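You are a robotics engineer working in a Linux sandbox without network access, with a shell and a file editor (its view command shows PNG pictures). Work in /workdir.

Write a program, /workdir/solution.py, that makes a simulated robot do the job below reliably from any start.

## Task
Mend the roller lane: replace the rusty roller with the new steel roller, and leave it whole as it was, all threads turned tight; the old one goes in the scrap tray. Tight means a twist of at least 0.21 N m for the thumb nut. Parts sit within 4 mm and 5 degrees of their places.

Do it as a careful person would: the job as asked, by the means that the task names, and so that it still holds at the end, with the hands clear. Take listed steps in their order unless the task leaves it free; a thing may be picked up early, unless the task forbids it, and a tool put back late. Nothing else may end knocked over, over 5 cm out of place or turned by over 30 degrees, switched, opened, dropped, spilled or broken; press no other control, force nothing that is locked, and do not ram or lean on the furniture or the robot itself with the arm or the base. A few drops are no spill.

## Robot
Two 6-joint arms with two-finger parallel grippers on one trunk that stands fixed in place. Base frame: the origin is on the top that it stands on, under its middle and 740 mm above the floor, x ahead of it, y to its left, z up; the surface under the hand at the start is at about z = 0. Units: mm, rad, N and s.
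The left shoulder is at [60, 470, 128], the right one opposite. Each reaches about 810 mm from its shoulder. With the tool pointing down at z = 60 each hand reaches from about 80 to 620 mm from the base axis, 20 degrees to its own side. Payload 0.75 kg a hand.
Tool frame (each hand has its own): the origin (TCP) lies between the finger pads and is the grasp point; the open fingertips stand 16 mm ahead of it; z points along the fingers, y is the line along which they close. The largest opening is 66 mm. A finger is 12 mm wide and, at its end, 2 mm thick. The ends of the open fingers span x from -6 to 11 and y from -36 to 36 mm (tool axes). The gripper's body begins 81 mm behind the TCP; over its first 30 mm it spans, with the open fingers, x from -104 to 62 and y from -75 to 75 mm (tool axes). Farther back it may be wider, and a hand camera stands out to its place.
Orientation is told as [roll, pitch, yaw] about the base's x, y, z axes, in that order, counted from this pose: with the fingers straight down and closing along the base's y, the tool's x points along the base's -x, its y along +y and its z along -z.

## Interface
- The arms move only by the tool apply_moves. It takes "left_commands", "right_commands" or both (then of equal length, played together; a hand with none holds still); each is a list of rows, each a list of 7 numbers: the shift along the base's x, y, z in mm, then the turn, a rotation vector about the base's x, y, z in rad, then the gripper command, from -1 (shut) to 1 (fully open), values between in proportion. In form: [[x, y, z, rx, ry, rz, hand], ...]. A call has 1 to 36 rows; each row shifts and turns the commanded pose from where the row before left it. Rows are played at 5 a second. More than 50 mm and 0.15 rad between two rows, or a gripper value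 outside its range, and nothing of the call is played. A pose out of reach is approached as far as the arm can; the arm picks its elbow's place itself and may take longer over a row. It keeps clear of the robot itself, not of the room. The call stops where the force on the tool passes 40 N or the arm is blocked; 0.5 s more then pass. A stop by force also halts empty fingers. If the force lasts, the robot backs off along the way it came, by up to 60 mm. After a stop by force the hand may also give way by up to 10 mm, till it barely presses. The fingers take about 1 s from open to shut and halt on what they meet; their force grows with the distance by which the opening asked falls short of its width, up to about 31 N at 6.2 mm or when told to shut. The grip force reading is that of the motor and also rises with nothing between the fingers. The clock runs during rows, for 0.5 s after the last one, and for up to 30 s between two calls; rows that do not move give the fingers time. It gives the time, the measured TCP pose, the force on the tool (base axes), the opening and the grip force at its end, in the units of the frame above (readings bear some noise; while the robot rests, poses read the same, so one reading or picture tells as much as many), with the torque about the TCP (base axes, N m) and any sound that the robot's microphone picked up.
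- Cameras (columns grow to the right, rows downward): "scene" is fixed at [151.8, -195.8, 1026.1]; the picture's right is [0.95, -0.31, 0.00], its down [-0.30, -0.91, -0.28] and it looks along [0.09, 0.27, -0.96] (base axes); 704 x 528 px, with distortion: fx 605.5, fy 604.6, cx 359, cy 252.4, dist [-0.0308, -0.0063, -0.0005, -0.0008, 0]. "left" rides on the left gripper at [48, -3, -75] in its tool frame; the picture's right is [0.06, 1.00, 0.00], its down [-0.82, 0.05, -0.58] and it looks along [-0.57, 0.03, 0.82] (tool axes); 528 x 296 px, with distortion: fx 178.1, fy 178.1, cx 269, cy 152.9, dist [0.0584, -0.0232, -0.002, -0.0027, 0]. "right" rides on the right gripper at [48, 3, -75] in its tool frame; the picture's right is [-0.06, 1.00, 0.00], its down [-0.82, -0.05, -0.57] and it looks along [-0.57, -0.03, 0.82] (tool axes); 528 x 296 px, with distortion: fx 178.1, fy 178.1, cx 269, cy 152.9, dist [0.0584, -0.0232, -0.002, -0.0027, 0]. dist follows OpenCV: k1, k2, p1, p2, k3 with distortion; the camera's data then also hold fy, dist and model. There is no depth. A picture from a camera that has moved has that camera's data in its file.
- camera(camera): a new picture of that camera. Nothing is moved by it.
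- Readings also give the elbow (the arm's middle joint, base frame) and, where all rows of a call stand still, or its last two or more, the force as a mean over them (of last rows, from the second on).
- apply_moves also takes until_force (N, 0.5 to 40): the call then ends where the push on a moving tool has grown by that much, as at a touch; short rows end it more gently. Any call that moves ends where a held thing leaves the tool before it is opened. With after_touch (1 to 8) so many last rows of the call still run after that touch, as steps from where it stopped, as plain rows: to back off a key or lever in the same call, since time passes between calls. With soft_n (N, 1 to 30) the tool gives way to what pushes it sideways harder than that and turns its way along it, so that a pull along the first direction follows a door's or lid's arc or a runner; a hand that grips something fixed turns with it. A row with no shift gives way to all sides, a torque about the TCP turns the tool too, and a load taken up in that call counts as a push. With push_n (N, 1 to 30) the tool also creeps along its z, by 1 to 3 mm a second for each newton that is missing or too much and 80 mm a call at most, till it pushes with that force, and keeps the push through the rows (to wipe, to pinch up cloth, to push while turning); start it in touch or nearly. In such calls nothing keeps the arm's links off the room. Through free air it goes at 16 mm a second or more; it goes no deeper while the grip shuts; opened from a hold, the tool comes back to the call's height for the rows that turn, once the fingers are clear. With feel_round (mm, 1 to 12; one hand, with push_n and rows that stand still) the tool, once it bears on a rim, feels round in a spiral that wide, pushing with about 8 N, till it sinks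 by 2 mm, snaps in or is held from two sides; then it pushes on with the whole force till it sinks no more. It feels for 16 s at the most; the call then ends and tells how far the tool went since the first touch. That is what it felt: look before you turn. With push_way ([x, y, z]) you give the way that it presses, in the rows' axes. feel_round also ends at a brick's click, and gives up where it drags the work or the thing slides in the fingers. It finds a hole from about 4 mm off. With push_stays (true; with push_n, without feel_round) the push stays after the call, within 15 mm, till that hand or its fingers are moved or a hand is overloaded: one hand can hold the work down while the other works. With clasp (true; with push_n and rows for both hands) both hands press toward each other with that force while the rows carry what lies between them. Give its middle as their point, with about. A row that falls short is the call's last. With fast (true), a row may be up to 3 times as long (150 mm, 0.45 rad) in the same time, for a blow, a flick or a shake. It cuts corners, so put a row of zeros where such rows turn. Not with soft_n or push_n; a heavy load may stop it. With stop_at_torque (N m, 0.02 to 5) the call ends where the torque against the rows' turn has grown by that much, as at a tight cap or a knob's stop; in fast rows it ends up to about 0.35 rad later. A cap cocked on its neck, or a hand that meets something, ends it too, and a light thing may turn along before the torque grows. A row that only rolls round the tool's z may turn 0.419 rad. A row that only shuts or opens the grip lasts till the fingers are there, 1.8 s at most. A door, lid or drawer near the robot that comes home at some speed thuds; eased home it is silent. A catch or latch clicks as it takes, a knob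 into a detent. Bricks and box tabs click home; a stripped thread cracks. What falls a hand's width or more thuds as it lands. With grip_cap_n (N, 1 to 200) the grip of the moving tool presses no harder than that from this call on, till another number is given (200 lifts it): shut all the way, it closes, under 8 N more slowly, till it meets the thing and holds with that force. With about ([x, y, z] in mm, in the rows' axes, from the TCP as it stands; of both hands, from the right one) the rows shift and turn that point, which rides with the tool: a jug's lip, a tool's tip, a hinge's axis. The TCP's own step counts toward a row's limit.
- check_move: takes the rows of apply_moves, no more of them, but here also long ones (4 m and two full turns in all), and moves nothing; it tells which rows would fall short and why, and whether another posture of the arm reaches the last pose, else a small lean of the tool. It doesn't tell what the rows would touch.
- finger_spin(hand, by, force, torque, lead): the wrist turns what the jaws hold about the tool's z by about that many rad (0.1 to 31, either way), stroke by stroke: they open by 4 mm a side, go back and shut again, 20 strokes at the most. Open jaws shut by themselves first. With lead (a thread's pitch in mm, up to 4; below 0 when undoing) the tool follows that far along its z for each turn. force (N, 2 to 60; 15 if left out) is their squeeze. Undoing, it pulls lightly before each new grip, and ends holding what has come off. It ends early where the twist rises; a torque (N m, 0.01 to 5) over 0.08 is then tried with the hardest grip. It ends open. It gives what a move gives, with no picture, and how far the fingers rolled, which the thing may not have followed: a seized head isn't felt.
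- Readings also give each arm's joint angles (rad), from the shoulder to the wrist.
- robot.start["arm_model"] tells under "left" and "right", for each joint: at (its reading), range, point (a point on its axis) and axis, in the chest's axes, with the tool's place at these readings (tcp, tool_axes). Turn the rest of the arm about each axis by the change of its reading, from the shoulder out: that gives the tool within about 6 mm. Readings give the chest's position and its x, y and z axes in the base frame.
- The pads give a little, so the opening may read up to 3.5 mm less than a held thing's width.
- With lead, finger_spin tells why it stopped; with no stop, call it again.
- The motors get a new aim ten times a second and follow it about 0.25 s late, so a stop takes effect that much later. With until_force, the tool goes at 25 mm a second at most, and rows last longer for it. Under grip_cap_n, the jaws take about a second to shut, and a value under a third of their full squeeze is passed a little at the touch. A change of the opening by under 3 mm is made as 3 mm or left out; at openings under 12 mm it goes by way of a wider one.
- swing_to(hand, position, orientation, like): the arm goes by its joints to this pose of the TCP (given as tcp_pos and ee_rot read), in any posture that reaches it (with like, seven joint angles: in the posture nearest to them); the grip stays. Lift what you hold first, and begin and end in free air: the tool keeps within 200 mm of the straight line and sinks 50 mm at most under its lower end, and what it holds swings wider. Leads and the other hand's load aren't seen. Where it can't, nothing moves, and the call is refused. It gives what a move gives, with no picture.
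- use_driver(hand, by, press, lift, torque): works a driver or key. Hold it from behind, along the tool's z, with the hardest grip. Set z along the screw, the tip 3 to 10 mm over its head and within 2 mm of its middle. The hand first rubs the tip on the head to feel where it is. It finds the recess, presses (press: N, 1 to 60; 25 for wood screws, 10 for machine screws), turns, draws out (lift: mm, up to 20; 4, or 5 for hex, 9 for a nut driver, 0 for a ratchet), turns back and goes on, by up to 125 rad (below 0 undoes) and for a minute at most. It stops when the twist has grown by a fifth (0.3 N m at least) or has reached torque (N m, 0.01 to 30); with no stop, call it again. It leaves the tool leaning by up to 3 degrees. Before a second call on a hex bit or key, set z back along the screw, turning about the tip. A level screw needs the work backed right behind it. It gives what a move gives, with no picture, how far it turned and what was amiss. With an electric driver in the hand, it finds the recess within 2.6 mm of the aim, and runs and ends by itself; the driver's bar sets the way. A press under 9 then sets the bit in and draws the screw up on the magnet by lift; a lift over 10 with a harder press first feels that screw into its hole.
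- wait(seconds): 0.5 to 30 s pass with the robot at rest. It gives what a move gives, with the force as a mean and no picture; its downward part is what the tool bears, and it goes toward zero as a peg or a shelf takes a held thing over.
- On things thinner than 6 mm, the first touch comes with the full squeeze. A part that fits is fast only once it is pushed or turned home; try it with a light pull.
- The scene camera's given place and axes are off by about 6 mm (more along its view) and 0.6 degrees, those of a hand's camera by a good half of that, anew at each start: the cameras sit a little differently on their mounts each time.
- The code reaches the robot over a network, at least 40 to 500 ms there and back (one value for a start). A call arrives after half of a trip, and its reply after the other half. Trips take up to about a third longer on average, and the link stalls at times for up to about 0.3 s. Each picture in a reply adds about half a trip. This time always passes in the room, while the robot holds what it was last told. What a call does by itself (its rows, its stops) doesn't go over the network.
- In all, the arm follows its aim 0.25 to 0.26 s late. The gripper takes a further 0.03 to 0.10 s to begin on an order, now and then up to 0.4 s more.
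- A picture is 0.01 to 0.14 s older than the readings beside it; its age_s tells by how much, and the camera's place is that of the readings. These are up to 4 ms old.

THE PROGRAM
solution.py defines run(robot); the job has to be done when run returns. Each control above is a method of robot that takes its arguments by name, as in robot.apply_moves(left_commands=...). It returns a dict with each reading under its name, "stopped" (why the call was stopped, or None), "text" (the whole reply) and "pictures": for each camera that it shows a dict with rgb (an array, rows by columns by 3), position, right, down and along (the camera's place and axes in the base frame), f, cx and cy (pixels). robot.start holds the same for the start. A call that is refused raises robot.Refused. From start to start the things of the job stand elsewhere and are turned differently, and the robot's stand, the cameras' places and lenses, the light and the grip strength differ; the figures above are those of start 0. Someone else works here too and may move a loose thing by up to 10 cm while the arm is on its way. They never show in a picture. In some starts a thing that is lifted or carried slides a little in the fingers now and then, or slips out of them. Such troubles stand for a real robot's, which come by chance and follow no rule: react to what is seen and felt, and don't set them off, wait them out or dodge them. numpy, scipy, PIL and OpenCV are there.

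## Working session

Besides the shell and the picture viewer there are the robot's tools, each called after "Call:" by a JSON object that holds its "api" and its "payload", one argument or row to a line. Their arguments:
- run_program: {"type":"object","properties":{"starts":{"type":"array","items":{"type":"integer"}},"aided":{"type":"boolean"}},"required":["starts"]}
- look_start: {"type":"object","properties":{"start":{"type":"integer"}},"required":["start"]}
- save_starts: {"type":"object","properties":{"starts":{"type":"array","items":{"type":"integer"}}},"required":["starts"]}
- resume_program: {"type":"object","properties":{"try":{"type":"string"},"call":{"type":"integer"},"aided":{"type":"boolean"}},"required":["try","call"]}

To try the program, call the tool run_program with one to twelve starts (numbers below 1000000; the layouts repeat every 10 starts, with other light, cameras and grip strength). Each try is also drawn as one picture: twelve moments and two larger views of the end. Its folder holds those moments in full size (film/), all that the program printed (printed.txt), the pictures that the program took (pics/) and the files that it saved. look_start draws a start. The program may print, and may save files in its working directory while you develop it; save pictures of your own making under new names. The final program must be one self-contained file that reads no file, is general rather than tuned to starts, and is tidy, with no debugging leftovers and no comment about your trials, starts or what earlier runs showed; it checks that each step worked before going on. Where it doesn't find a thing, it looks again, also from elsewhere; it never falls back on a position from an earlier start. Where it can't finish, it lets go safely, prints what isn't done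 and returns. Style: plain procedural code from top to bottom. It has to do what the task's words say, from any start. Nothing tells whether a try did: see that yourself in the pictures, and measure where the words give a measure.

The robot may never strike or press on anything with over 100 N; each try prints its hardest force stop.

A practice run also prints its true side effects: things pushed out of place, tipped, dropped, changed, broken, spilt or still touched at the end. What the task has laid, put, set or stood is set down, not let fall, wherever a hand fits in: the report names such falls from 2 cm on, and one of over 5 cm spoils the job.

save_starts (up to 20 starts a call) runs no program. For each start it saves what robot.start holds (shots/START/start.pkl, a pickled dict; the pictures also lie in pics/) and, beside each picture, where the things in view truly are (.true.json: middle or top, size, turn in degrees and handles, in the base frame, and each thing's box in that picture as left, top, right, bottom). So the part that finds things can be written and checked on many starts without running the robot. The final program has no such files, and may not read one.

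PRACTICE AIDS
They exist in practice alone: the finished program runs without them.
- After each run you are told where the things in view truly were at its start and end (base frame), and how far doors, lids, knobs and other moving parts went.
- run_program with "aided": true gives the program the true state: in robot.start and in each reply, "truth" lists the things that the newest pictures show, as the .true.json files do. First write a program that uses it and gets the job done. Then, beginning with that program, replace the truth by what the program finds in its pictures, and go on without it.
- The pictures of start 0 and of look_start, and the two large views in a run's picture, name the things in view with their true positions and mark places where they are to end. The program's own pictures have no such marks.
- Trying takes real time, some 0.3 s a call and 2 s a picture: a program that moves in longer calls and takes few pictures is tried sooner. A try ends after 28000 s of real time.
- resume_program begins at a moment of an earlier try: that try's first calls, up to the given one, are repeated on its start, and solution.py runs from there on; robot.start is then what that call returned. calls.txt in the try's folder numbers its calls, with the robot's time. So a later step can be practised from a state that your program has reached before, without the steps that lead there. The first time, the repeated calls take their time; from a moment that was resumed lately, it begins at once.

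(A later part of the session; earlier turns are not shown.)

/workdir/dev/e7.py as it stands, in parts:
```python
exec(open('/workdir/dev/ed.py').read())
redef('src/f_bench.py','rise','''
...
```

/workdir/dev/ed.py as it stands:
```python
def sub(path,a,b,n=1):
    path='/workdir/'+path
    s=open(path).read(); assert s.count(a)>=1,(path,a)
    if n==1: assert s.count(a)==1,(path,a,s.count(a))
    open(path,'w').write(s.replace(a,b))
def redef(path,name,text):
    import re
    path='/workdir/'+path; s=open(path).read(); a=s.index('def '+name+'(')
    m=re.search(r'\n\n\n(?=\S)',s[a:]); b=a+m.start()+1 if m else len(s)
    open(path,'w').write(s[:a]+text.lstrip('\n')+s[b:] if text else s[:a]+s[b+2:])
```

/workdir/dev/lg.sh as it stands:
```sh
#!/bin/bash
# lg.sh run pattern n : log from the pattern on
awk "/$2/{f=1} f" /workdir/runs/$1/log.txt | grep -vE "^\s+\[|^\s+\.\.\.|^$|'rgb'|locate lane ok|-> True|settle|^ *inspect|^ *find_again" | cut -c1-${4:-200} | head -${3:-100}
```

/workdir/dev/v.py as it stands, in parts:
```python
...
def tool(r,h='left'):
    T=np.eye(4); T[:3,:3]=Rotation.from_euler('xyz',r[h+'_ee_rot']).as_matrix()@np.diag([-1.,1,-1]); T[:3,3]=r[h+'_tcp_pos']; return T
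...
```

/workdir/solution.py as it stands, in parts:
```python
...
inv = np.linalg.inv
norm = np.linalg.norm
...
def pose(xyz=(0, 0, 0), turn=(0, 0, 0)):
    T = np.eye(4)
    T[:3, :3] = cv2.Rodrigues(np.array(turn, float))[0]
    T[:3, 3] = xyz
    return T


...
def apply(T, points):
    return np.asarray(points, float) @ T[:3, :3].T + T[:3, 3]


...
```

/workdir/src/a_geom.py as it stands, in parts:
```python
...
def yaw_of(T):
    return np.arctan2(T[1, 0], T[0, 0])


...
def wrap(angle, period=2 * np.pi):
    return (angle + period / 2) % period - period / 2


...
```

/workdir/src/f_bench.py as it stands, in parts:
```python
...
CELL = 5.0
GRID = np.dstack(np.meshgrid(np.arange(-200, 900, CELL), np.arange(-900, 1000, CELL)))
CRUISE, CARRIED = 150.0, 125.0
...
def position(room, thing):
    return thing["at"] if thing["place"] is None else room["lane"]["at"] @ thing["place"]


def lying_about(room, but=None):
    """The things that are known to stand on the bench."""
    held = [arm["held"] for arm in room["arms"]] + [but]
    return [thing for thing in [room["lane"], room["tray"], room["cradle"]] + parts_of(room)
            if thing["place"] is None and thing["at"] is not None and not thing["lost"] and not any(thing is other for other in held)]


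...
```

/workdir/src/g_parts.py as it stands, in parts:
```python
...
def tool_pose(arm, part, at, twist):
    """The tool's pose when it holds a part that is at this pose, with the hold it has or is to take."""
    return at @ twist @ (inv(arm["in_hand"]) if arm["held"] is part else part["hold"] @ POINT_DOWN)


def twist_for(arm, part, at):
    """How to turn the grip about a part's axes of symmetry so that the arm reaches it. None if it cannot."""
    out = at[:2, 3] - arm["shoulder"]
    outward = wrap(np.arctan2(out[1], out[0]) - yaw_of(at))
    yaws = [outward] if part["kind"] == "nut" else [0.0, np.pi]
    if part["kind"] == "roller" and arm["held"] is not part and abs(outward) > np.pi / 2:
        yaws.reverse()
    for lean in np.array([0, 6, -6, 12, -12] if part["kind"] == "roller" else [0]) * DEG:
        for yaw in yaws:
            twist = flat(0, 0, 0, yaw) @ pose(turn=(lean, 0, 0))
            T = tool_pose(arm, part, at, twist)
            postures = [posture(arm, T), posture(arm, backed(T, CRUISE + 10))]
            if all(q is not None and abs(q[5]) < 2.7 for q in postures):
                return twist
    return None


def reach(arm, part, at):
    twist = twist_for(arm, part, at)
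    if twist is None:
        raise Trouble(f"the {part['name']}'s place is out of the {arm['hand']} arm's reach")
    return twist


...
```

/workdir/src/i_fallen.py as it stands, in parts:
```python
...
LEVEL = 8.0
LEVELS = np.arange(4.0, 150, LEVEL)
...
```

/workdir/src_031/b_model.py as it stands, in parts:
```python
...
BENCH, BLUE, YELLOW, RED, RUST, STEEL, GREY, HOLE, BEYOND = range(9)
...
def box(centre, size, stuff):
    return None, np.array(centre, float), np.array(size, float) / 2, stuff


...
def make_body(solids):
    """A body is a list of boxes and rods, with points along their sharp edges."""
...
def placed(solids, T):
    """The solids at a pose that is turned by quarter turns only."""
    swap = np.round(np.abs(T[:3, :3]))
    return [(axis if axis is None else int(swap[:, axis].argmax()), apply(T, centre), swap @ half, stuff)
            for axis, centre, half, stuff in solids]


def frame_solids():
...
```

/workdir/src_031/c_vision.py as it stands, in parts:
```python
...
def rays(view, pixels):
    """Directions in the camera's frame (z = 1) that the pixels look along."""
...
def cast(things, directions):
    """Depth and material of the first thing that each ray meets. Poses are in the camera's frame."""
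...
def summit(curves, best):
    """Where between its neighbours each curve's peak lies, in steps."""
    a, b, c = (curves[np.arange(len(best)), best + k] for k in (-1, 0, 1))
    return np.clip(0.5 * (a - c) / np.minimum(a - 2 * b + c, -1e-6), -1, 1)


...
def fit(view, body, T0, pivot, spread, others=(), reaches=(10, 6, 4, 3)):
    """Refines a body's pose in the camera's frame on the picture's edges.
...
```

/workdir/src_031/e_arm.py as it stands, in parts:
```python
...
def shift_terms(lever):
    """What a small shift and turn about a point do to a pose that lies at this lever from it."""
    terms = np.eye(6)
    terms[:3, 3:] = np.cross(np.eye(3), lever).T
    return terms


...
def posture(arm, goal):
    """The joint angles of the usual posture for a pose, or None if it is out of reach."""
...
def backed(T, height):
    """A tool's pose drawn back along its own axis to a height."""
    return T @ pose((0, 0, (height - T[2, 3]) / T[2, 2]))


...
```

View /workdir/runs/033_start110/film.png

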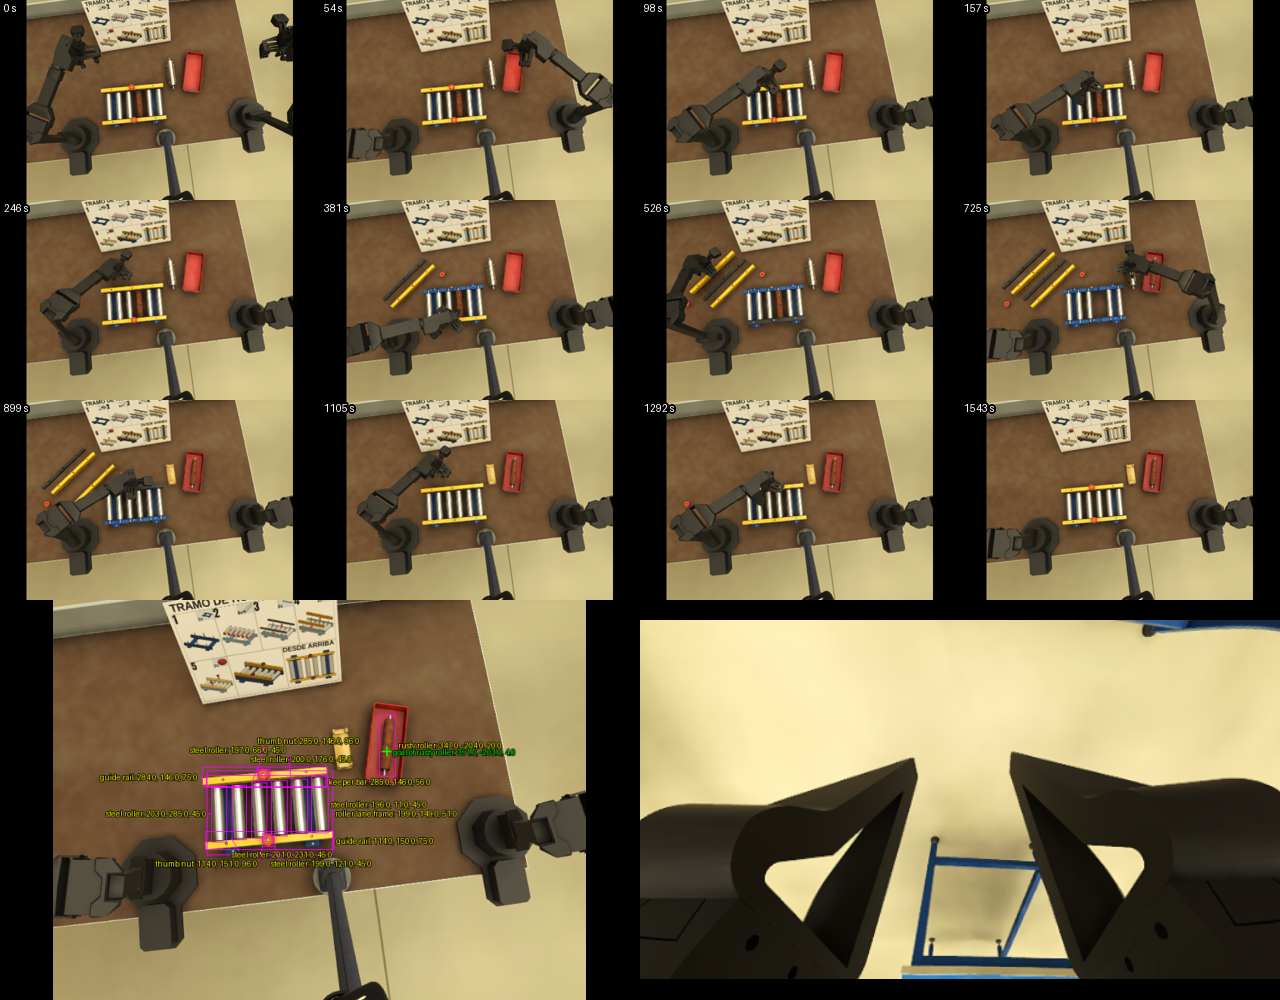

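```bash
cd /workdir; for s in 113 115 119; do echo "== $s"; grep -nE "set_down|is not where|FAILED|recognise|search .*(nut|rail)|^(lay_aside|refit|scrap|screw_on)" runs/033_start$s/log.txt | cut -c1-170; done
```

```text
== 113
14:  v5 locate lane FAILED 0.00/0 at [371.3 581.  261.1  20. ] corr [ 0.  0.  0.  0.  0. -0.] thing [ 0.  0.  0. -0.]
15:  v6 locate lane FAILED 0.00/0 at [249.6 742.  260.3  55.3] corr [0. 0. 0. 0. 0. 0.] thing [ 0.  0.  0. -0.]
35:lay_aside far thumb nut [c31]
105:    set_down left [ 90.  200.    8.2   0. ] [c129]
110:lay_aside far guide rail [c148]
123:    set_down left [410. 460.  13. -80.] [c164]
128:lay_aside far keeper bar [c184]
141:    set_down left [470. 510.   6. -80.] [c198]
146:lay_aside near thumb nut [c219]
223:    set_down left [560.  420.    8.2   0. ] [c319]
228:lay_aside near guide rail [c338]
241:    set_down left [310. 620.  13. -80.] [c350]
246:lay_aside near keeper bar [c369]
259:    set_down left [ -10.  200.    6. -120.] [c380]
264:scrap rusty roller [c400]
277:      set_down left [ 140.   10.   16. -100.] [c412]
302:  set_down right [ 230.6 -166.6   20.    -5.7] [c458]
312:refit new roller [c481]
344:refit far keeper bar [c529]
371:refit far guide rail [c577]
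398:refit near keeper bar [c619]
425:refit near guide rail [c667]
466:screw_on far thumb nut [c730]
471:        v119 locate far thumb nut FAILED 0.00/0 at [ 89.6 205.6  56.2 -83.3] corr [ 0.  0.  0. -0.  0. -0.] thing [ 0.  0.  0. -0.]
475:            v120 search far thumb nut [ 18.1 197.4   8.2 -84.1] 0.56 was [ 90.1 203.4   8.2 -84.1] 0.0s
478:        TROUBLE find_again the far thumb nut is not where it was
479:      TROUBLE approach the far thumb nut is not where it was
480:    TROUBLE pick_up the far thumb nut is not where it was
481:  TROUBLE take the far thumb nut is not where it was
482:TROUBLE screw_on the far thumb nut is not where it was
492:      v122 locate lane FAILED 0.00/0 at [  45.1  199.1  203.  -173.7] corr [0. 0. 0. 0. 0. 0.] thing [ 0.  0.  0. -0.]
503:    v130 recognise True lie 0 [ 19. 198.   7.  -3.  -2. -29.] TRUE None
506:    v131 recognise True lie 0 [ 19. 198.   6.  -3.  -3. -29.] TRUE None
508:    v132 recognise True lie 0 [ 19. 197.   7.  -2.  -3. -29.] TRUE None
517:    set_down left [360.  480.    8.2   0. ] [c788]
521:screw_on far thumb nut [c808]
610:screw_on near thumb nut [c930]
== 115
14:  v5 locate lane FAILED 0.00/0 at [372.2 580.2 261.4  20.2] corr [ 0.  0.  0.  0. -0. -0.] thing [0. 0. 0. 0.]
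15:  v6 locate lane FAILED 0.00/0 at [248.4 740.2 260.1  54.7] corr [ 0.  0.  0. -0.  0. -0.] thing [0. 0. 0. 0.]
35:lay_aside far thumb nut [c32]
105:    set_down left [ 80.  190.    8.2   0. ] [c132]
110:lay_aside far guide rail [c150]
123:    set_down left [400. 480.  13. -80.] [c163]
128:lay_aside far keeper bar [c183]
141:    set_down left [440. 550.   6. -80.] [c195]
146:lay_aside near thumb nut [c216]
216:    set_down left [540.  610.    8.2   0. ] [c310]
221:lay_aside near guide rail [c331]
234:    set_down left [330. 590.  13. -80.] [c345]
239:lay_aside near keeper bar [c364]
252:    set_down left [490. 550.   6. -80.] [c380]
257:scrap rusty roller [c401]
270:      set_down left [150.  70.  16. -70.] [c416]
295:  set_down right [ 156.7 -211.6   20.    17. ] [c462]
305:refit new roller [c485]
339:refit far keeper bar [c535]
368:refit far guide rail [c583]
395:refit near keeper bar [c630]
422:refit near guide rail [c676]
449:screw_on far thumb nut [c720]
540:screw_on near thumb nut [c849]
545:        v131 locate near thumb nut FAILED 0.00/0 at [536.2 609.8  58.   16.9] corr [ 0.  0.  0.  0.  0. -0.] thing [0. 0. 0. 0.]
549:            v132 search near thumb nut [511.5 664.9   8.2  16.1] 0.49 was [537.5 610.9   8.2  16.1] 0.0s
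550:            v132 locate near thumb nut FAILED 0.59/13 at [543.6 587.  211.2 105.9] corr [0. 0. 0. 0. 0. 0.] thing [0. 0. 0. 0.]
551:            v133 search near thumb nut [509.5 664.9   8.2  16.1] 0.45 was [537.5 610.9   8.2  16.1] 0.0s
552:            v133 locate near thumb nut FAILED 0.54/13 at [515.5 524.6 192.2  74.3] corr [0. 0. 0. 0. 0. 0.] thing [0. 0. 0. 0.]
553:            v134 search near thumb nut [509.5 668.9   8.2  16.1] 0.47 was [537.5 610.9   8.2  16.1] 0.0s
556:        TROUBLE find_again the near thumb nut is not where it was
557:      TROUBLE approach the near thumb nut is not where it was
558:    TROUBLE pick_up the near thumb nut is not where it was
559:  TROUBLE take the near thumb nut is not where it was
560:TROUBLE screw_on the near thumb nut is not where it was
570:      v136 locate lane FAILED 0.00/0 at [514.6 639.5 196.3 105.9] corr [ 0.  0.  0. -0.  0.  0.] thing [ 0.  0.  0. -0.]
571:      v137 locate lane FAILED 0.00/0 at [496.  583.8 197.2  81.8] corr [ 0.  0.  0. -0.  0.  0.] thing [ 0.  0.  0. -0.]
572:      v138 locate lane FAILED 0.59/22 at [430.2 713.5 205.9 -33.8] corr [ 0.  0.  0.  0. -0.  0.] thing [ 0.  0.  0. -0.]
573:      v139 locate lane FAILED 0.00/0 at [383.7 614.7 199.8  23.3] corr [0. 0. 0. 0. 0. 0.] thing [ 0.  0.  0. -0.]
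576:      v141 locate lane FAILED 0.00/0 at [494.5 690.8 191.6 -53.3] corr [ 0.  0.  0.  0. -0.  0.] thing [ 0.  0.  0. -0.]
577:      v142 locate lane FAILED 0.00/0 at [500.8 580.9 199.6  80.5] corr [ 0.  0.  0.  0. -0. -0.] thing [ 0.  0.  0. -0.]
578:      v143 locate lane FAILED 0.59/23 at [436.1 716.  200.6 -32.9] corr [0. 0. 0. 0. 0. 0.] thing [ 0.  0.  0. -0.]
579:      v144 locate lane FAILED 0.00/0 at [382.6 614.9 204.1  23.4] corr [ 0.  0.  0. -0.  0.  0.] thing [ 0.  0.  0. -0.]
581:    v144 recognise True lie 0 [512. 667.   6.  -3.  -1.  38.] TRUE None
584:    v145 recognise True lie 0 [511. 667.   6.  -2.  -1.  38.] TRUE None
586:    v146 recognise True lie 0 [511. 667.   7.  -1.  -2.  38.] TRUE None
595:    set_down left [440.  570.    8.2   0. ] [c908]
599:screw_on near thumb nut [c929]
== 119
35:lay_aside far thumb nut [c30]
119:    set_down left [310.   90.    8.2   0. ] [c153]
124:lay_aside far guide rail [c172]
137:    set_down left [350. 150.  13. 150.] [c186]
142:lay_aside far keeper bar [c206]
155:    set_down left [ 310.  610.    6. -120.] [c218]
160:lay_aside near thumb nut [c237]
265:    set_down left [270.  680.    8.2   0. ] [c377]
270:lay_aside near guide rail [c396]
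283:    set_down left [120. 190.  13.  80.] [c409]
288:lay_aside near keeper bar [c429]
301:    set_down left [540. 590.   6. -40.] [c440]
306:scrap rusty roller [c460]
319:      set_down left [180.  30.  16. -90.] [c474]
344:  set_down right [ 277.5 -169.9   20.    13.5] [c518]
354:refit new roller [c541]
367:refit new roller [c546]
381:      set_down right [180. -30.  16.  20.] [c565]
415:refit far keeper bar [c636]
442:refit far guide rail [c689]
469:refit near keeper bar [c740]
496:refit near guide rail [c787]
501:        v124 locate near guide rail FAILED 0.00/0 at [118.4 192.2  59.9 -99.5] corr [ 0.  0.  0.  0. -0.  0.] thing [0. 0. 0. 0.]
505:            v125 search near guide rail [ 172.   116.    13.  -101.5] 0.71 was [120.  194.   13.  -99.5] 0.3s
508:        TROUBLE find_again the near guide rail is not where it was
509:      TROUBLE approach the near guide rail is not where it was
510:    TROUBLE pick_up the near guide rail is not where it was
511:  TROUBLE take the near guide rail is not where it was
512:TROUBLE refit the near guide rail is not where it was
524:      v129 locate lane FAILED 0.00/0 at [ 223.2  191.8  202.6 -129.8] corr [0. 0. 0. 0. 0. 0.] thing [0. 0. 0. 0.]
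530:      v134 locate lane FAILED 0.00/0 at [ 223.5  195.9  201.4 -130.1] corr [ 0.  0.  0.  0. -0.  0.] thing [ 0.  0.  0. -0.]
533:    v135 recognise True lie 0 [ 168.  122.   15.   -0.   -0. -101.] TRUE None
536:    v136 recognise True lie 0 [ 168.  123.   15.    0.   -0. -101.] TRUE None
538:    v137 recognise True lie 0 [ 168.  123.   15.    0.   -0. -101.] TRUE None
547:    set_down left [200. 180.  13. -70.] [c845]
551:refit near guide rail [c865]
580:screw_on far thumb nut [c908]
670:screw_on near thumb nut [c1033]
```

```bash
cd /workdir; for s in 110 111; do echo "== $s"; grep -E "^(refit|screw_on)|wiggle|seat |work_down|-> (True|False)$" runs/033_start$s/log.txt | awk '/^refit/{f=1} f' | cut -c1-100 | grep -v "^   *-> True" ; done; dev/lg.sh 033_start111 "^refit far keeper" 60 260
```

```text
== 110
refit new roller [c468]
    seat left 0.0 [c529]
      work_down left [207.1 125.9  51.7  -1. ] 0.0 [c541]
        wiggle left [207.1 125.9  51.7  -1. ] 0.8 [c544]
        wiggle left [207.  126.7  51.7  -1. ] 0.8 [c546]
        wiggle left [207.  126.7  51.7  -1. ] 1.6 [c549]
        wiggle left [207.  126.7  51.7  -1. ] 2.4 [c552]
refit far keeper bar [c560]
    seat left 0.0 [c577]
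      work_down left [296.  149.   68.1  88.8] 0.0 [c587]
refit far guide rail [c612]
    seat left 0.0 [c626]
      work_down left [295.9 148.3  84.3  88.9] 0.0 [c633]
        wiggle left [295.9 148.3  84.3  88.9] 0.8 [c635]
refit near keeper bar [c655]
    seat left 0.0 [c667]
      work_down left [125.  151.5  69.4  88.9] 0.0 [c685]
        wiggle left [125.  151.5  69.4  88.9] 0.8 [c687]
refit near guide rail [c712]
    seat left 0.0 [c727]
      work_down left [125.2 151.1  84.9  88.9] 0.0 [c737]
        wiggle left [125.2 151.1  84.9  88.9] 0.8 [c739]
screw_on far thumb nut [c762]
  seat left 8.0 [c779]
    work_down left [296.1 151.1 107.2 126.6] 8.0 [c789]
      wiggle left [296.1 151.1 107.2 126.6] 0.8 [c791]
      wiggle left [296.1 151.1 107.2 126.6] 1.6 [c794]
      wiggle left [296.1 151.1 107.2 126.6] 2.4 [c797]
      wiggle left [296.1 151.1 107.2 126.6] 3.2 [c800]
     -> False
    work_down left [296.2 151.1 107.  126.5] 8.0 [c814]
screw_on near thumb nut [c917]
  seat left 8.0 [c931]
    work_down left [124.9 154.9 107.8 101.6] 8.0 [c946]
== 111
refit new roller [c498]
    seat left 0.0 [c561]
      work_down left [293.5 241.2  55.8 158.8] 0.0 [c576]
        wiggle left [294.3 241.7  55.8 158.8] 0.8 [c581]
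        wiggle left [294.3 241.7  55.8 158.8] 1.6 [c584]
        wiggle left [294.3 241.7  55.8 158.8] 2.4 [c587]
        wiggle left [294.3 241.7  55.8 158.8] 3.2 [c590]
       -> False
      work_down left [293.6 241.1  55.4 158.6] 0.0 [c606]
        wiggle left [295.7 240.7  55.4 158.6] 0.8 [c612]
        wiggle left [295.7 240.7  55.4 158.6] 1.6 [c615]
        wiggle left [295.7 240.7  55.4 158.6] 2.4 [c618]
        wiggle left [295.7 240.7  55.4 158.6] 3.2 [c621]
       -> False
      work_down left [294.  241.2  54.9 158.8] 0.0 [c637]
refit far keeper bar [c649]
    seat left 0.0 [c664]
      work_down left [378.6 232.4  69.8  68.7] 0.0 [c676]
refit far guide rail [c701]
    seat left 0.0 [c715]
      work_down left [379.5 234.2  84.   68.8] 0.0 [c730]
        wiggle left [380.6 233.6  84.   68.8] 0.8 [c736]
refit near keeper bar [c752]
    seat left 0.0 [c766]
      work_down left [220.2 295.7  65.7  68.5] 0.0 [c775]
        wiggle left [220.2 295.7  65.7  68.5] 0.8 [c776]
        wiggle left [220.3 296.1  65.7  68.5] 0.8 [c788]
        wiggle left [220.5 296.1  65.7  68.5] 0.8 [c792]
        wiggle left [220.5 296.1  65.7  68.5] 1.6 [c794]
        wiggle left [220.5 296.1  65.7  68.5] 2.4 [c796]
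        wiggle left [220.5 296.1  65.7  68.5] 3.2 [c798]
       -> False
      work_down left [219.8 295.1  65.1  68.8] 0.0 [c808]
        wiggle left [220.2 294.   65.1  68.8] 0.8 [c814]
refit near guide rail [c835]
    seat left 0.0 [c849]
      work_down left [220.  295.7  83.5  68.8] 0.0 [c861]
        wiggle left [220.1 295.3  83.5  68.8] 0.8 [c866]
screw_on far thumb nut [c882]
  seat left 8.0 [c896]
    work_down left [380.4 237.5 107.  144.1] 8.0 [c905]
screw_on near thumb nut [c1013]
  seat left 8.0 [c1030]
    work_down left [221.1 299.3 105.6 133.4] 8.0 [c1044]
      wiggle left [221.1 299.3 105.6 133.4] 0.8 [c1046]
refit far keeper bar [c649]
  take left far keeper bar [c649]
    pick_up left far keeper bar [c649]
      approach left far keeper bar [c649]
        v110 locate far keeper bar ok 1.00/109 at [458.8 537.2 149.8 -40.3] corr [ 0.1  0.3  0.4 -0.1 -0.1  0. ] thing [-0.7 -0.1  0.   0. ]
        v111 locate far keeper bar ok 1.00/144 at [458.6 536.5  56.3 -40.6] corr [-0.1 -0.1 -0.   0.   0.1  0. ] thing [ 0.2  0.3  0.  -0.1]
        v112 locate far keeper bar ok 1.00/169 at [460.5 538.4  20.8 -40. ] corr [-0.   0.1  0.1  0.   0.  -0. ] thing [ 0.1 -0.3  0.   0.1]
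      grip 0 F=[-0.6, -0.6, 3.4] T=[0.02, -0.01, -0.02] o=17.8 g=33.3
      lift left far keeper bar [c661]
        v113 hold ok 0.93/142 [ 1.1 -0.  -0.3 -0.1 -0.1 -0.1]
  put_in_lane left [c664]
    seat left 0.0 [c664]
      v114 hold ok 0.96/138 [ 1.3 -0.   1.2 -0.1 -0.1 -0.1]
      v115 hold ok 0.97/135 [ 1.2 -0.   1.3 -0.1 -0.1 -0.1]
      lower 4.2(-0.3,-0.4):-1 3.9(0.5,-0.2):1 0.1(0.6,0.2):-1
      work_down left [378.6 232.4  69.8  68.7] 0.0 [c676]
        lower 50.3(1.5,-1.0):0 47.4(1.8,0.1):2 45.7(1.7,0.0):2 43.4(1.9,-0.1):2 41.6(1.5,0.3):2 38.9(1.3,0.3):3 37.6(1.7,0.2):4 34.5(1.6,0.2):4 32.4(1.4,0.2):4 29.2(1.5,0.0):2 26.2(1.5,0.3):2 24.0(1.5,0.2):2 21.6(1.6,0.1):2 18.9(1.4,0.3):3 17.1(1.7,0.3):3 14.3
    offset_seen left far keeper bar 2.0 [c700]
     -> [-0.64 -0.01  0.88]
CHECKPOINT 701 before 9 far guide rail t 1083.0 cpu 27
refit far guide rail [c701]
  take left far guide rail [c701]
    pick_up left far guide rail [c701]
      approach left far guide rail [c701]
        v117 locate far guide rail ok 1.00/116 at [428.  476.4 154.3 -40. ] corr [ 0.7 -0.4 -0.8  0.1  0.3 -0.1] thing [ 0.3 -0.1  0.  -0.1]
        v118 locate far guide rail ok 1.00/165 at [424.2 478.4  60.1 -38.8] corr [ 0.1 -0.1 -0.6  0.   0.1 -0. ] thing [-0.1  0.1  0.   0.2]
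        v119 locate far guide rail ok 1.00/184 at [430.  477.9  25.1 -39.4] corr [ 0. -0.  0.  0.  0.  0.] thing [-0.1  0.1  0.  -0. ]
      grip 0 F=[0.4, -0.6, 5.0] T=[0.14, 0.17, -0.12] o=17.8 g=33.0
      lift left far guide rail [c712]
        v120 hold ok 0.89/143 [-0.9 -0.  -0.3 -0.  -0.3  0. ]
  put_in_lane left [c715]
    seat left 0.0 [c715]
      v121 hold ok 1.00/163 [-0.9 -0.  -0.3 -0.  -0.3  0. ]
      v122 hold ok 0.98/157 [-0.8 -0.  -0.4 -0.  -0.3  0. ]
      lower 5.1(0.3,-0.3):1 3.4(-0.6,-0.2):1 1.0(-0.4,-0.2):-1 0.2(-0.4,-0.4):1
      work_down left [379.5 234.2  84.   68.8] 0.0 [c730]
        lower 37.5(0.5,-0.6):-1 36.5(0.7,-0.6):2 35.2(0.5,-0.2):3 33.2(0.9,-0.5):3 31.4(1.2,-0.6):7 31.3(1.2,-0.6):11
        wiggle left [380.6 233.6  84.   68.8] 0.8 [c736]
        lower 25.6(-0.1,1.7):-2 24.5(0.6,1.4):3 21.4(0.6,1.5):3 19.4(0.5,1.5):2 16.8(0.7,1.4):5 14.3(0.5,1.6):4 12.3(0.3,1.4):3 10.0(0.5,1.2):3 7.2(0.5,1.5):2 5.7(0.4,1.3):5 5.3(0.4,1.3):10
    offset_seen left far guide rail 2.0 [c751]
     -> [-1.54 -0.02  1.23]
CHECKPOINT 752 before 10 near keeper bar t 1146.2 cpu 28
refit near keeper bar [c752]
  take left near keeper bar [c752]
    pick_up left near keeper bar [c752]
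      approach left near keeper bar [c752]
        v124 locate near keeper bar ok 1.00/113 at [539.5 644.2 149.1 -40.2] corr [ 0.1 -0.  -0.4 -0.   0.2  0. ] thing [ 0.1 -0.1  0.  -0. ]
        v125 locate near keeper bar ok 1.00/147 at [540.7 646.8  56.8 -39.7] corr [ 0.  -0.1 -0.3  0.1  0.1  0. ] thing [ 0.1  0.4  0.  -0. ]
        v126 locate near keeper bar ok 0.99/164 at [542.5 648.3  21.5 -39.7] corr [ 0.1  0.1  0.3 -0.  -0.  -0. ] thing [-0.3 -0.1  0.   0. ]
      grip 0 F=[-7.8, -3.8, 2.6] T=[0.02, -0.29, 0.04] o=17.8 g=33.0
      lift left near keeper bar [c763]
        v127 hold ok 0.93/141 [-0.6 -0.  -2.7 -0.3  0.2 -0.3]
  put_in_lane left [c766]
    seat left 0.0 [c766]
      v128 hold ok 0.97/148 [-0.5 -0.  -2.8 -0.3  0.2 -0.3]
      v129 hold ok 0.95/143 [-0.4 -0.  -2.8 -0.3  0.2 -0.3]
      lower 3.9(0.2,-0.8):1 3.9(0.3,-0.9):2 3.8(0.3,-1.0):8 3.7(0.4,-0.9):12
      work_down left [220.2 295.7  65.7  68.5] 0.0 [c775]
        lower 55.5(0.0,-0.5):10
        wiggle left [220.2 295.7  65.7  68.5] 0.8 [c776]
```

```bash
cd /workdir; awk '/^refit new roller/{f=1} /^refit far keeper/{f=0} f' runs/033_start111/log.txt | awk '/put_in_lane/{f=1} f' | cut -c1-250; echo; awk '/^refit new roller/{f=1} /^refit far keeper/{f=0} f' runs/033_start110/log.txt | awk '/put_in_lane/{f=1} f' | cut -c1-250
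```

```text
  put_in_lane left [c561]
    seat left 0.0 [c561]
      v105 hold ok 0.83/62 [   0.6    0.1    1.9   -1.     0.  -180. ]
      v105 locate lane ok 0.82/362 at [295.9 240.6 157.3 -21.2] corr [ 0.   0.3  0.5  0.1 -0.1  0.1] thing [-0.  -0.1  0.  -0. ]
      v106 hold ok 0.99/111 [  0.8  -0.    2.8  -0.5  -0.  180. ]
      v106 locate lane ok 0.62/300 at [291.1 242.4  84.4 -21.1] corr [-0.1 -0.5  0.1 -0.1  0.  -0. ] thing [ 0.   0.1  0.  -0. ]
      settle 2 [ 0.2 -0.7 -0.5  0.   0.   0.2]
      lower 7.7(0.9,-1.0):-1 5.2(1.8,-0.2):-0 3.3(1.1,-0.5):-1 0.6(1.4,0.1):-0
      work_down left [293.5 241.2  55.8 158.8] 0.0 [c576]
        lower 19.5(2.4,-0.4):-1 16.8(1.8,-0.1):2 14.8(1.9,0.0):4 12.5(0.8,0.4):3 12.5(0.8,0.4):9
        wiggle left [294.3 241.7  55.8 158.8] 0.8 [c581]
        lower 13.1(0.3,-0.9):-4 13.0(0.7,-1.3):12
        wiggle left [294.3 241.7  55.8 158.8] 1.6 [c584]
        lower 12.7(0.7,-0.5):-1 12.5(0.8,-0.6):13
        wiggle left [294.3 241.7  55.8 158.8] 2.4 [c587]
        lower 12.5(1.0,-0.2):0 12.4(1.1,-0.3):13
        wiggle left [294.3 241.7  55.8 158.8] 3.2 [c590]
       -> False
      v107 hold ok 0.96/107 [  0.6  -0.    2.6  -3.8  -0.  179.8]
      v107 locate lane ok 0.63/311 at [294.3 240.   84.9 -21.2] corr [ 0.1  0.1  0.1 -0.1 -0.   0. ] thing [-0. -0.  0. -0.]
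      settle 2 [ 0.7 -0.1 -0.5 -0.2 -0.1 -0. ]
      lower 6.1(1.9,-1.7):-2 5.1(1.8,-1.6):-1 2.9(1.9,-2.0):-1 0.7(2.1,-1.5):-0
      work_down left [293.6 241.1  55.4 158.6] 0.0 [c606]
        lower 19.5(2.3,-1.1):-4 17.3(2.5,-0.5):3 16.0(2.2,-0.4):5 15.7(2.2,-0.4):4 12.7(2.1,-0.4):8 12.7(2.1,-0.4):14
        wiggle left [295.7 240.7  55.4 158.6] 0.8 [c612]
        lower 13.7(0.5,1.0):-4 13.3(0.5,1.1):14
        wiggle left [295.7 240.7  55.4 158.6] 1.6 [c615]
        lower 12.7(-0.3,0.4):-3 12.6(0.2,0.3):14
        wiggle left [295.7 240.7  55.4 158.6] 2.4 [c618]
        lower 12.6(-0.1,0.1):-2 12.6(0.2,0.2):14
        wiggle left [295.7 240.7  55.4 158.6] 3.2 [c621]
       -> False
      v108 hold ok 0.97/113 [  0.1  -0.    2.2 -12.   -0.  179.6]
      v108 locate lane ok 0.61/299 at [294.2 241.3  85.8 -21.5] corr [-0.  -0.4  0.2 -0.  -0.  -0.1] thing [0.  0.2 0.  0. ]
      settle 2 [ 0.1  0.6  0.1  0.2  0.3 -0. ]
      lower 7.8(0.7,0.3):-1 4.2(0.5,1.2):-3 3.6(0.8,0.7):-0 -0.2(0.7,1.5):-3
      work_down left [294.  241.2  54.9 158.8] 0.0 [c637]
        lower 16.6(0.7,-0.5):-3 14.5(0.0,-0.2):1 13.3(-0.1,-0.1):1 11.4(0.2,-0.2):2 8.5(0.4,-0.2):2 6.7(0.1,-0.2):1 4.8(0.1,-0.2):3 4.2(0.3,-0.1):11
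       -> True
    offset_seen left new roller 2.0 [c648]
      v109 locate lane ok 0.73/464 at [299.1 239.2  93.5 -21. ] corr [-0.   0.1 -0.2  0.1  0.   0. ] thing [ 0. -0.  0.  0.]
     -> [-0.17  0.01 -0.57]
CHECKPOINT 649 before 8 far keeper bar t 1020.8 cpu 26

  put_in_lane left [c529]
    seat left 0.0 [c529]
      v91 hold ok 0.57/46 [  1.    0.   -0.7   0.1  -0.  180. ]
      v91 locate lane ok 0.75/307 at [208.4 123.5 155.4 179.2] corr [-0.2  0.8  0.5 -0.2 -0.1  0.1] thing [ 0.  -0.1  0.  -0. ]
      v92 hold ok 0.95/102 [   1.2    0.1   -1.3   -0.1    0.  -179.9]
      v92 locate lane ok 0.52/223 at [207.7 130.2  86.3 178.9] corr [ 0.2 -0.2 -0.1  0.   0.2  0.1] thing [-0. -0.  0. -0.]
      settle 1 [-0.4 -0.4 -1.1  0.4  0.4 -0. ]
      lower 4.2(-0.8,0.9):-2 3.6(-0.4,0.2):-1 2.0(-1.4,-0.2):-0 -0.4(-1.1,0.7):0
      work_down left [207.1 125.9  51.7  -1. ] 0.0 [c541]
        lower 17.9(-0.0,-1.4):-0 16.6(-0.0,-1.1):6 16.5(0.1,-1.0):12
        wiggle left [207.1 125.9  51.7  -1. ] 0.8 [c544]
        lower 13.1(-0.1,0.8):10
        wiggle left [207.  126.7  51.7  -1. ] 0.8 [c546]
        lower 13.1(0.2,-0.2):3 13.0(0.4,-0.3):11
        wiggle left [207.  126.7  51.7  -1. ] 1.6 [c549]
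        lower 13.4(0.8,0.4):-4 13.0(1.5,-0.6):11
        wiggle left [207.  126.7  51.7  -1. ] 2.4 [c552]
        lower 5.4(2.0,-0.3):2 4.4(2.3,-0.3):8 4.4(2.3,-0.3):14
       -> True
    offset_seen left new roller 2.0 [c559]
      v93 locate lane ok 0.69/428 at [209.4 126.4  89.7 179.1] corr [0.1 0.1 0.4 0.1 0.1 0. ] thing [-0.  -0.1  0.  -0. ]
     -> [-0.05  0.28 -0.41]
CHECKPOINT 560 before 8 far keeper bar t 845.7 cpu 20
```

```bash
cd /workdir; cp -r src src_033; python3 - <<'EOF'
exec(open('/workdir/dev/ed.py').read())
sub('src/g_parts.py','''    if part["kind"] == "roller" and arm["held"] is not part and abs(outward) > np.pi / 2:
        yaws.reverse()
''','')
sub('src/g_parts.py','''    outward = wrap(np.arctan2(out[1], out[0]) - yaw_of(at))
    yaws = [outward] if part["kind"] == "nut" else [0.0, np.pi]
''','''    yaws = [np.arctan2(out[1], out[0]) - yaw_of(at)] if part["kind"] == "nut" else [0.0, np.pi]
''')
EOF
awk 'length>125{print FILENAME":"FNR": "length": "$0}' src/*.py; python3 -m pyflakes <(cat src/[a-y]*.py) 2>&1 | head
```

```text
src/b_model.py:62: 133:     walls = [box((0, y, 0), (230, 3, 35), RED) for y in (-48.5, 48.5)] + [box((x, 0, 0), (3, 100, 35), RED) for x in (-113.5, 113.5)]
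src/c_vision.py:179: 130:     return steps[6 + best] + 0.5 * summit(slope, best), peak[rows, best] & (contrast[rows, best] > 0.45) & (slope[rows, best] > 4)
src/e_arm.py:312: 131:     own = shift_terms(tool[:3, 3] - thing["at"][:3, 3]) * [doubt[0], doubt[0], doubt[1], 0, 0, doubt[2] * (thing["kind"] != "nut")]
src/f_bench.py:35: 132:     room["lane"]["body"] = make_body(frame_solids() + [s for part in seated for s in placed(part["body"]["solids"], part["place"])])
src/f_bench.py:46: 134:             if thing["place"] is None and thing["at"] is not None and not thing["lost"] and not any(thing is other for other in held)]
src/f_bench.py:51: 126:     return part is room["rusty"] and (np.abs(apply(inv(room["tray"]["at"]), position(room, part)[:3, 3])) < [40, 40, 9]).all()
src/f_bench.py:74: 126:         room[name] |= cv2.morphologyEx(np.uint8((value * shown > 0.5) & close), cv2.MORPH_OPEN, np.ones((5, 5), np.uint8)) > 0
src/f_bench.py:97: 128:         points = np.vstack([points, apply(arm["in_hand"], np.outer(np.linspace(-1.1, 1.1, 9), [arm["held"]["half"][0], 0, 0]))])
src/f_bench.py:161: 133:     spread = {"nut": [2, 0.7, 2, 0.02, 0.05, 1e-4], "roller": [3, 0.7, 2, 1e-4, 0.07, 0.012], "bar": [3, 0.7, 3, 0.017, 0.07, 0.012]}
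src/f_bench.py:335: 133:     start = arm["q"] if arm["held"] is part else posture(arm, backed(tool_pose(arm, part, source, reach(arm, part, source)), CRUISE))
src/g_parts.py:182: 131:         result = fit(view, part["body"], T @ place, T @ pose(place[:3, 3]), [play, play, 4, 0.01, 0.01, 0.01], [(rest_of_lane, T)])
src/i_fallen.py:18: 130:     depth, material = cast([(thing["body"], eye @ thing["at"]) for thing in lying_about(room)], rays(view, pixels).reshape(-1, 3))
src/i_fallen.py:34: 135:     outer = np.vstack([inner[::2] * [1, 0] + [0, side * (width + 16)] for side in (-1, 1)] + [[-length - 16, 0], [length + 16, 0]] * 2)
src/i_fallen.py:40: 128:         cells = [np.maximum(z - LEVELS[0], 0) / LEVEL, (level.imag - GRID[0, 0, 1]) / CELL, (level.real - GRID[0, 0, 0]) / CELL]
src/i_fallen.py:141: 130:     if part["lie"] == 0 and norm(off[:3, 3] - [0, 0, height]) + part["half"][0] * norm(off[1:3, 0]) * (part["kind"] != "nut") < 6:
src/y_run.py:129: 126:         print("Not done: " + ", ".join(f"{step.__name__.replace('_', ' ')} the {part['name']}" for step, part in steps) + ".")
python3.13: No module named pyflakes
```

```bash
cd /workdir; python3 - <<'EOF'
exec(open('/workdir/dev/ed.py').read())
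sub('src/b_model.py','''    walls = [box((0, y, 0), (230, 3, 35), RED) for y in (-48.5, 48.5)] + [box((x, 0, 0), (3, 100, 35), RED) for x in (-113.5, 113.5)]
    return walls + [box((0, 0, -16), (230, 100, 3), RED)]
''','''    sides = [box((0, y, 0), (230, 3, 35), RED) for y in (-48.5, 48.5)]
    ends = [box((x, 0, 0), (3, 100, 35), RED) for x in (-113.5, 113.5)]
    return sides + ends + [box((0, 0, -16), (230, 100, 3), RED)]
''')
sub('src/c_vision.py','''    return steps[6 + best] + 0.5 * summit(slope, best), peak[rows, best] & (contrast[rows, best] > 0.45) & (slope[rows, best] > 4)
''','''    found = peak[rows, best] & (contrast[rows, best] > 0.45) & (slope[rows, best] > 4)
    return steps[6 + best] + 0.5 * summit(slope, best), found
''')
sub('src/e_arm.py','''    own = shift_terms(tool[:3, 3] - thing["at"][:3, 3]) * [doubt[0], doubt[0], doubt[1], 0, 0, doubt[2] * (thing["kind"] != "nut")]
''','''    play = [doubt[0], doubt[0], doubt[1], 0, 0, doubt[2] * (thing["kind"] != "nut")]
    own = shift_terms(tool[:3, 3] - thing["at"][:3, 3]) * play
''')
sub('src/f_bench.py','''    room["lane"]["body"] = make_body(frame_solids() + [s for part in seated for s in placed(part["body"]["solids"], part["place"])])
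''','''    solids = [solid for part in seated for solid in placed(part["body"]["solids"], part["place"])]
    room["lane"]["body"] = make_body(frame_solids() + solids)
''')
sub('src/f_bench.py','''            if thing["place"] is None and thing["at"] is not None and not thing["lost"] and not any(thing is other for other in held)]
''','''            if thing["place"] is None and thing["at"] is not None and not thing["lost"]
            and not any(thing is other for other in held)]
''')
sub('src/f_bench.py','''    return part is room["rusty"] and (np.abs(apply(inv(room["tray"]["at"]), position(room, part)[:3, 3])) < [40, 40, 9]).all()
''','''    off = apply(inv(room["tray"]["at"]), position(room, part)[:3, 3])
    return part is room["rusty"] and (np.abs(off) < [40, 40, 9]).all()
''')
sub('src/f_bench.py','''        room[name] |= cv2.morphologyEx(np.uint8((value * shown > 0.5) & close), cv2.MORPH_OPEN, np.ones((5, 5), np.uint8)) > 0
''','''        seen = np.uint8((value * shown > 0.5) & close)
        room[name] |= cv2.morphologyEx(seen, cv2.MORPH_OPEN, np.ones((5, 5), np.uint8)) > 0
''')
sub('src/f_bench.py','''        points = np.vstack([points, apply(arm["in_hand"], np.outer(np.linspace(-1.1, 1.1, 9), [arm["held"]["half"][0], 0, 0]))])
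''','''        along = np.outer(np.linspace(-1.1, 1.1, 9), [arm["held"]["half"][0], 0, 0])
        points = np.vstack([points, apply(arm["in_hand"], along)])
''')
sub('src/f_bench.py','''    spread = {"nut": [2, 0.7, 2, 0.02, 0.05, 1e-4], "roller": [3, 0.7, 2, 1e-4, 0.07, 0.012], "bar": [3, 0.7, 3, 0.017, 0.07, 0.012]}
''','''    spread = {"nut": [2, 0.7, 2, 0.02, 0.05, 1e-4],
              "roller": [3, 0.7, 2, 1e-4, 0.07, 0.012],
              "bar": [3, 0.7, 3, 0.017, 0.07, 0.012]}
''')
sub('src/f_bench.py','''    start = arm["q"] if arm["held"] is part else posture(arm, backed(tool_pose(arm, part, source, reach(arm, part, source)), CRUISE))
''','''    start = arm["q"]
    if arm["held"] is not part:
        start = posture(arm, backed(tool_pose(arm, part, source, reach(arm, part, source)), CRUISE))
''')
sub('src/g_parts.py','''        result = fit(view, part["body"], T @ place, T @ pose(place[:3, 3]), [play, play, 4, 0.01, 0.01, 0.01], [(rest_of_lane, T)])
''','''        spread = [play, play, 4, 0.01, 0.01, 0.01]
        result = fit(view, part["body"], T @ place, T @ pose(place[:3, 3]), spread, [(rest_of_lane, T)])
''')
sub('src/i_fallen.py','''    depth, material = cast([(thing["body"], eye @ thing["at"]) for thing in lying_about(room)], rays(view, pixels).reshape(-1, 3))
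''','''    things = [(thing["body"], eye @ thing["at"]) for thing in lying_about(room)]
    depth, material = cast(things, rays(view, pixels).reshape(-1, 3))
''')
sub('src/i_fallen.py','''    outer = np.vstack([inner[::2] * [1, 0] + [0, side * (width + 16)] for side in (-1, 1)] + [[-length - 16, 0], [length + 16, 0]] * 2)
''','''    beside = [inner[::2] * [1, 0] + [0, side * (width + 16)] for side in (-1, 1)]
    outer = np.vstack(beside + [[-length - 16, 0], [length + 16, 0]] * 2)
''')
sub('src/i_fallen.py','''        cells = [np.maximum(z - LEVELS[0], 0) / LEVEL, (level.imag - GRID[0, 0, 1]) / CELL, (level.real - GRID[0, 0, 0]) / CELL]
''','''        level = (level - complex(*GRID[0, 0])) / CELL
        cells = [np.maximum(z - LEVELS[0], 0) / LEVEL, level.imag, level.real]
''')
sub('src/i_fallen.py','''    if part["lie"] == 0 and norm(off[:3, 3] - [0, 0, height]) + part["half"][0] * norm(off[1:3, 0]) * (part["kind"] != "nut") < 6:
''','''    askew = part["half"][0] * norm(off[1:3, 0]) * (part["kind"] != "nut")
    if part["lie"] == 0 and norm(off[:3, 3] - [0, 0, height]) + askew < 6:
''')
sub('src/y_run.py','''        print("Not done: " + ", ".join(f"{step.__name__.replace('_', ' ')} the {part['name']}" for step, part in steps) + ".")
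''','''        left = [f"{step.__name__.replace('_', ' ')} the {part['name']}" for step, part in steps]
        print(f"Not done: {', '.join(left)}.")
''')
EOF
awk 'length>125' src/*.py | wc -l; echo "_DROP['p']=lambda part: 0.12" > dev/x18.py; dev/mk.sh dev/x18.py; wc -l solution.py
```

```text
0
2135 solution.py
```

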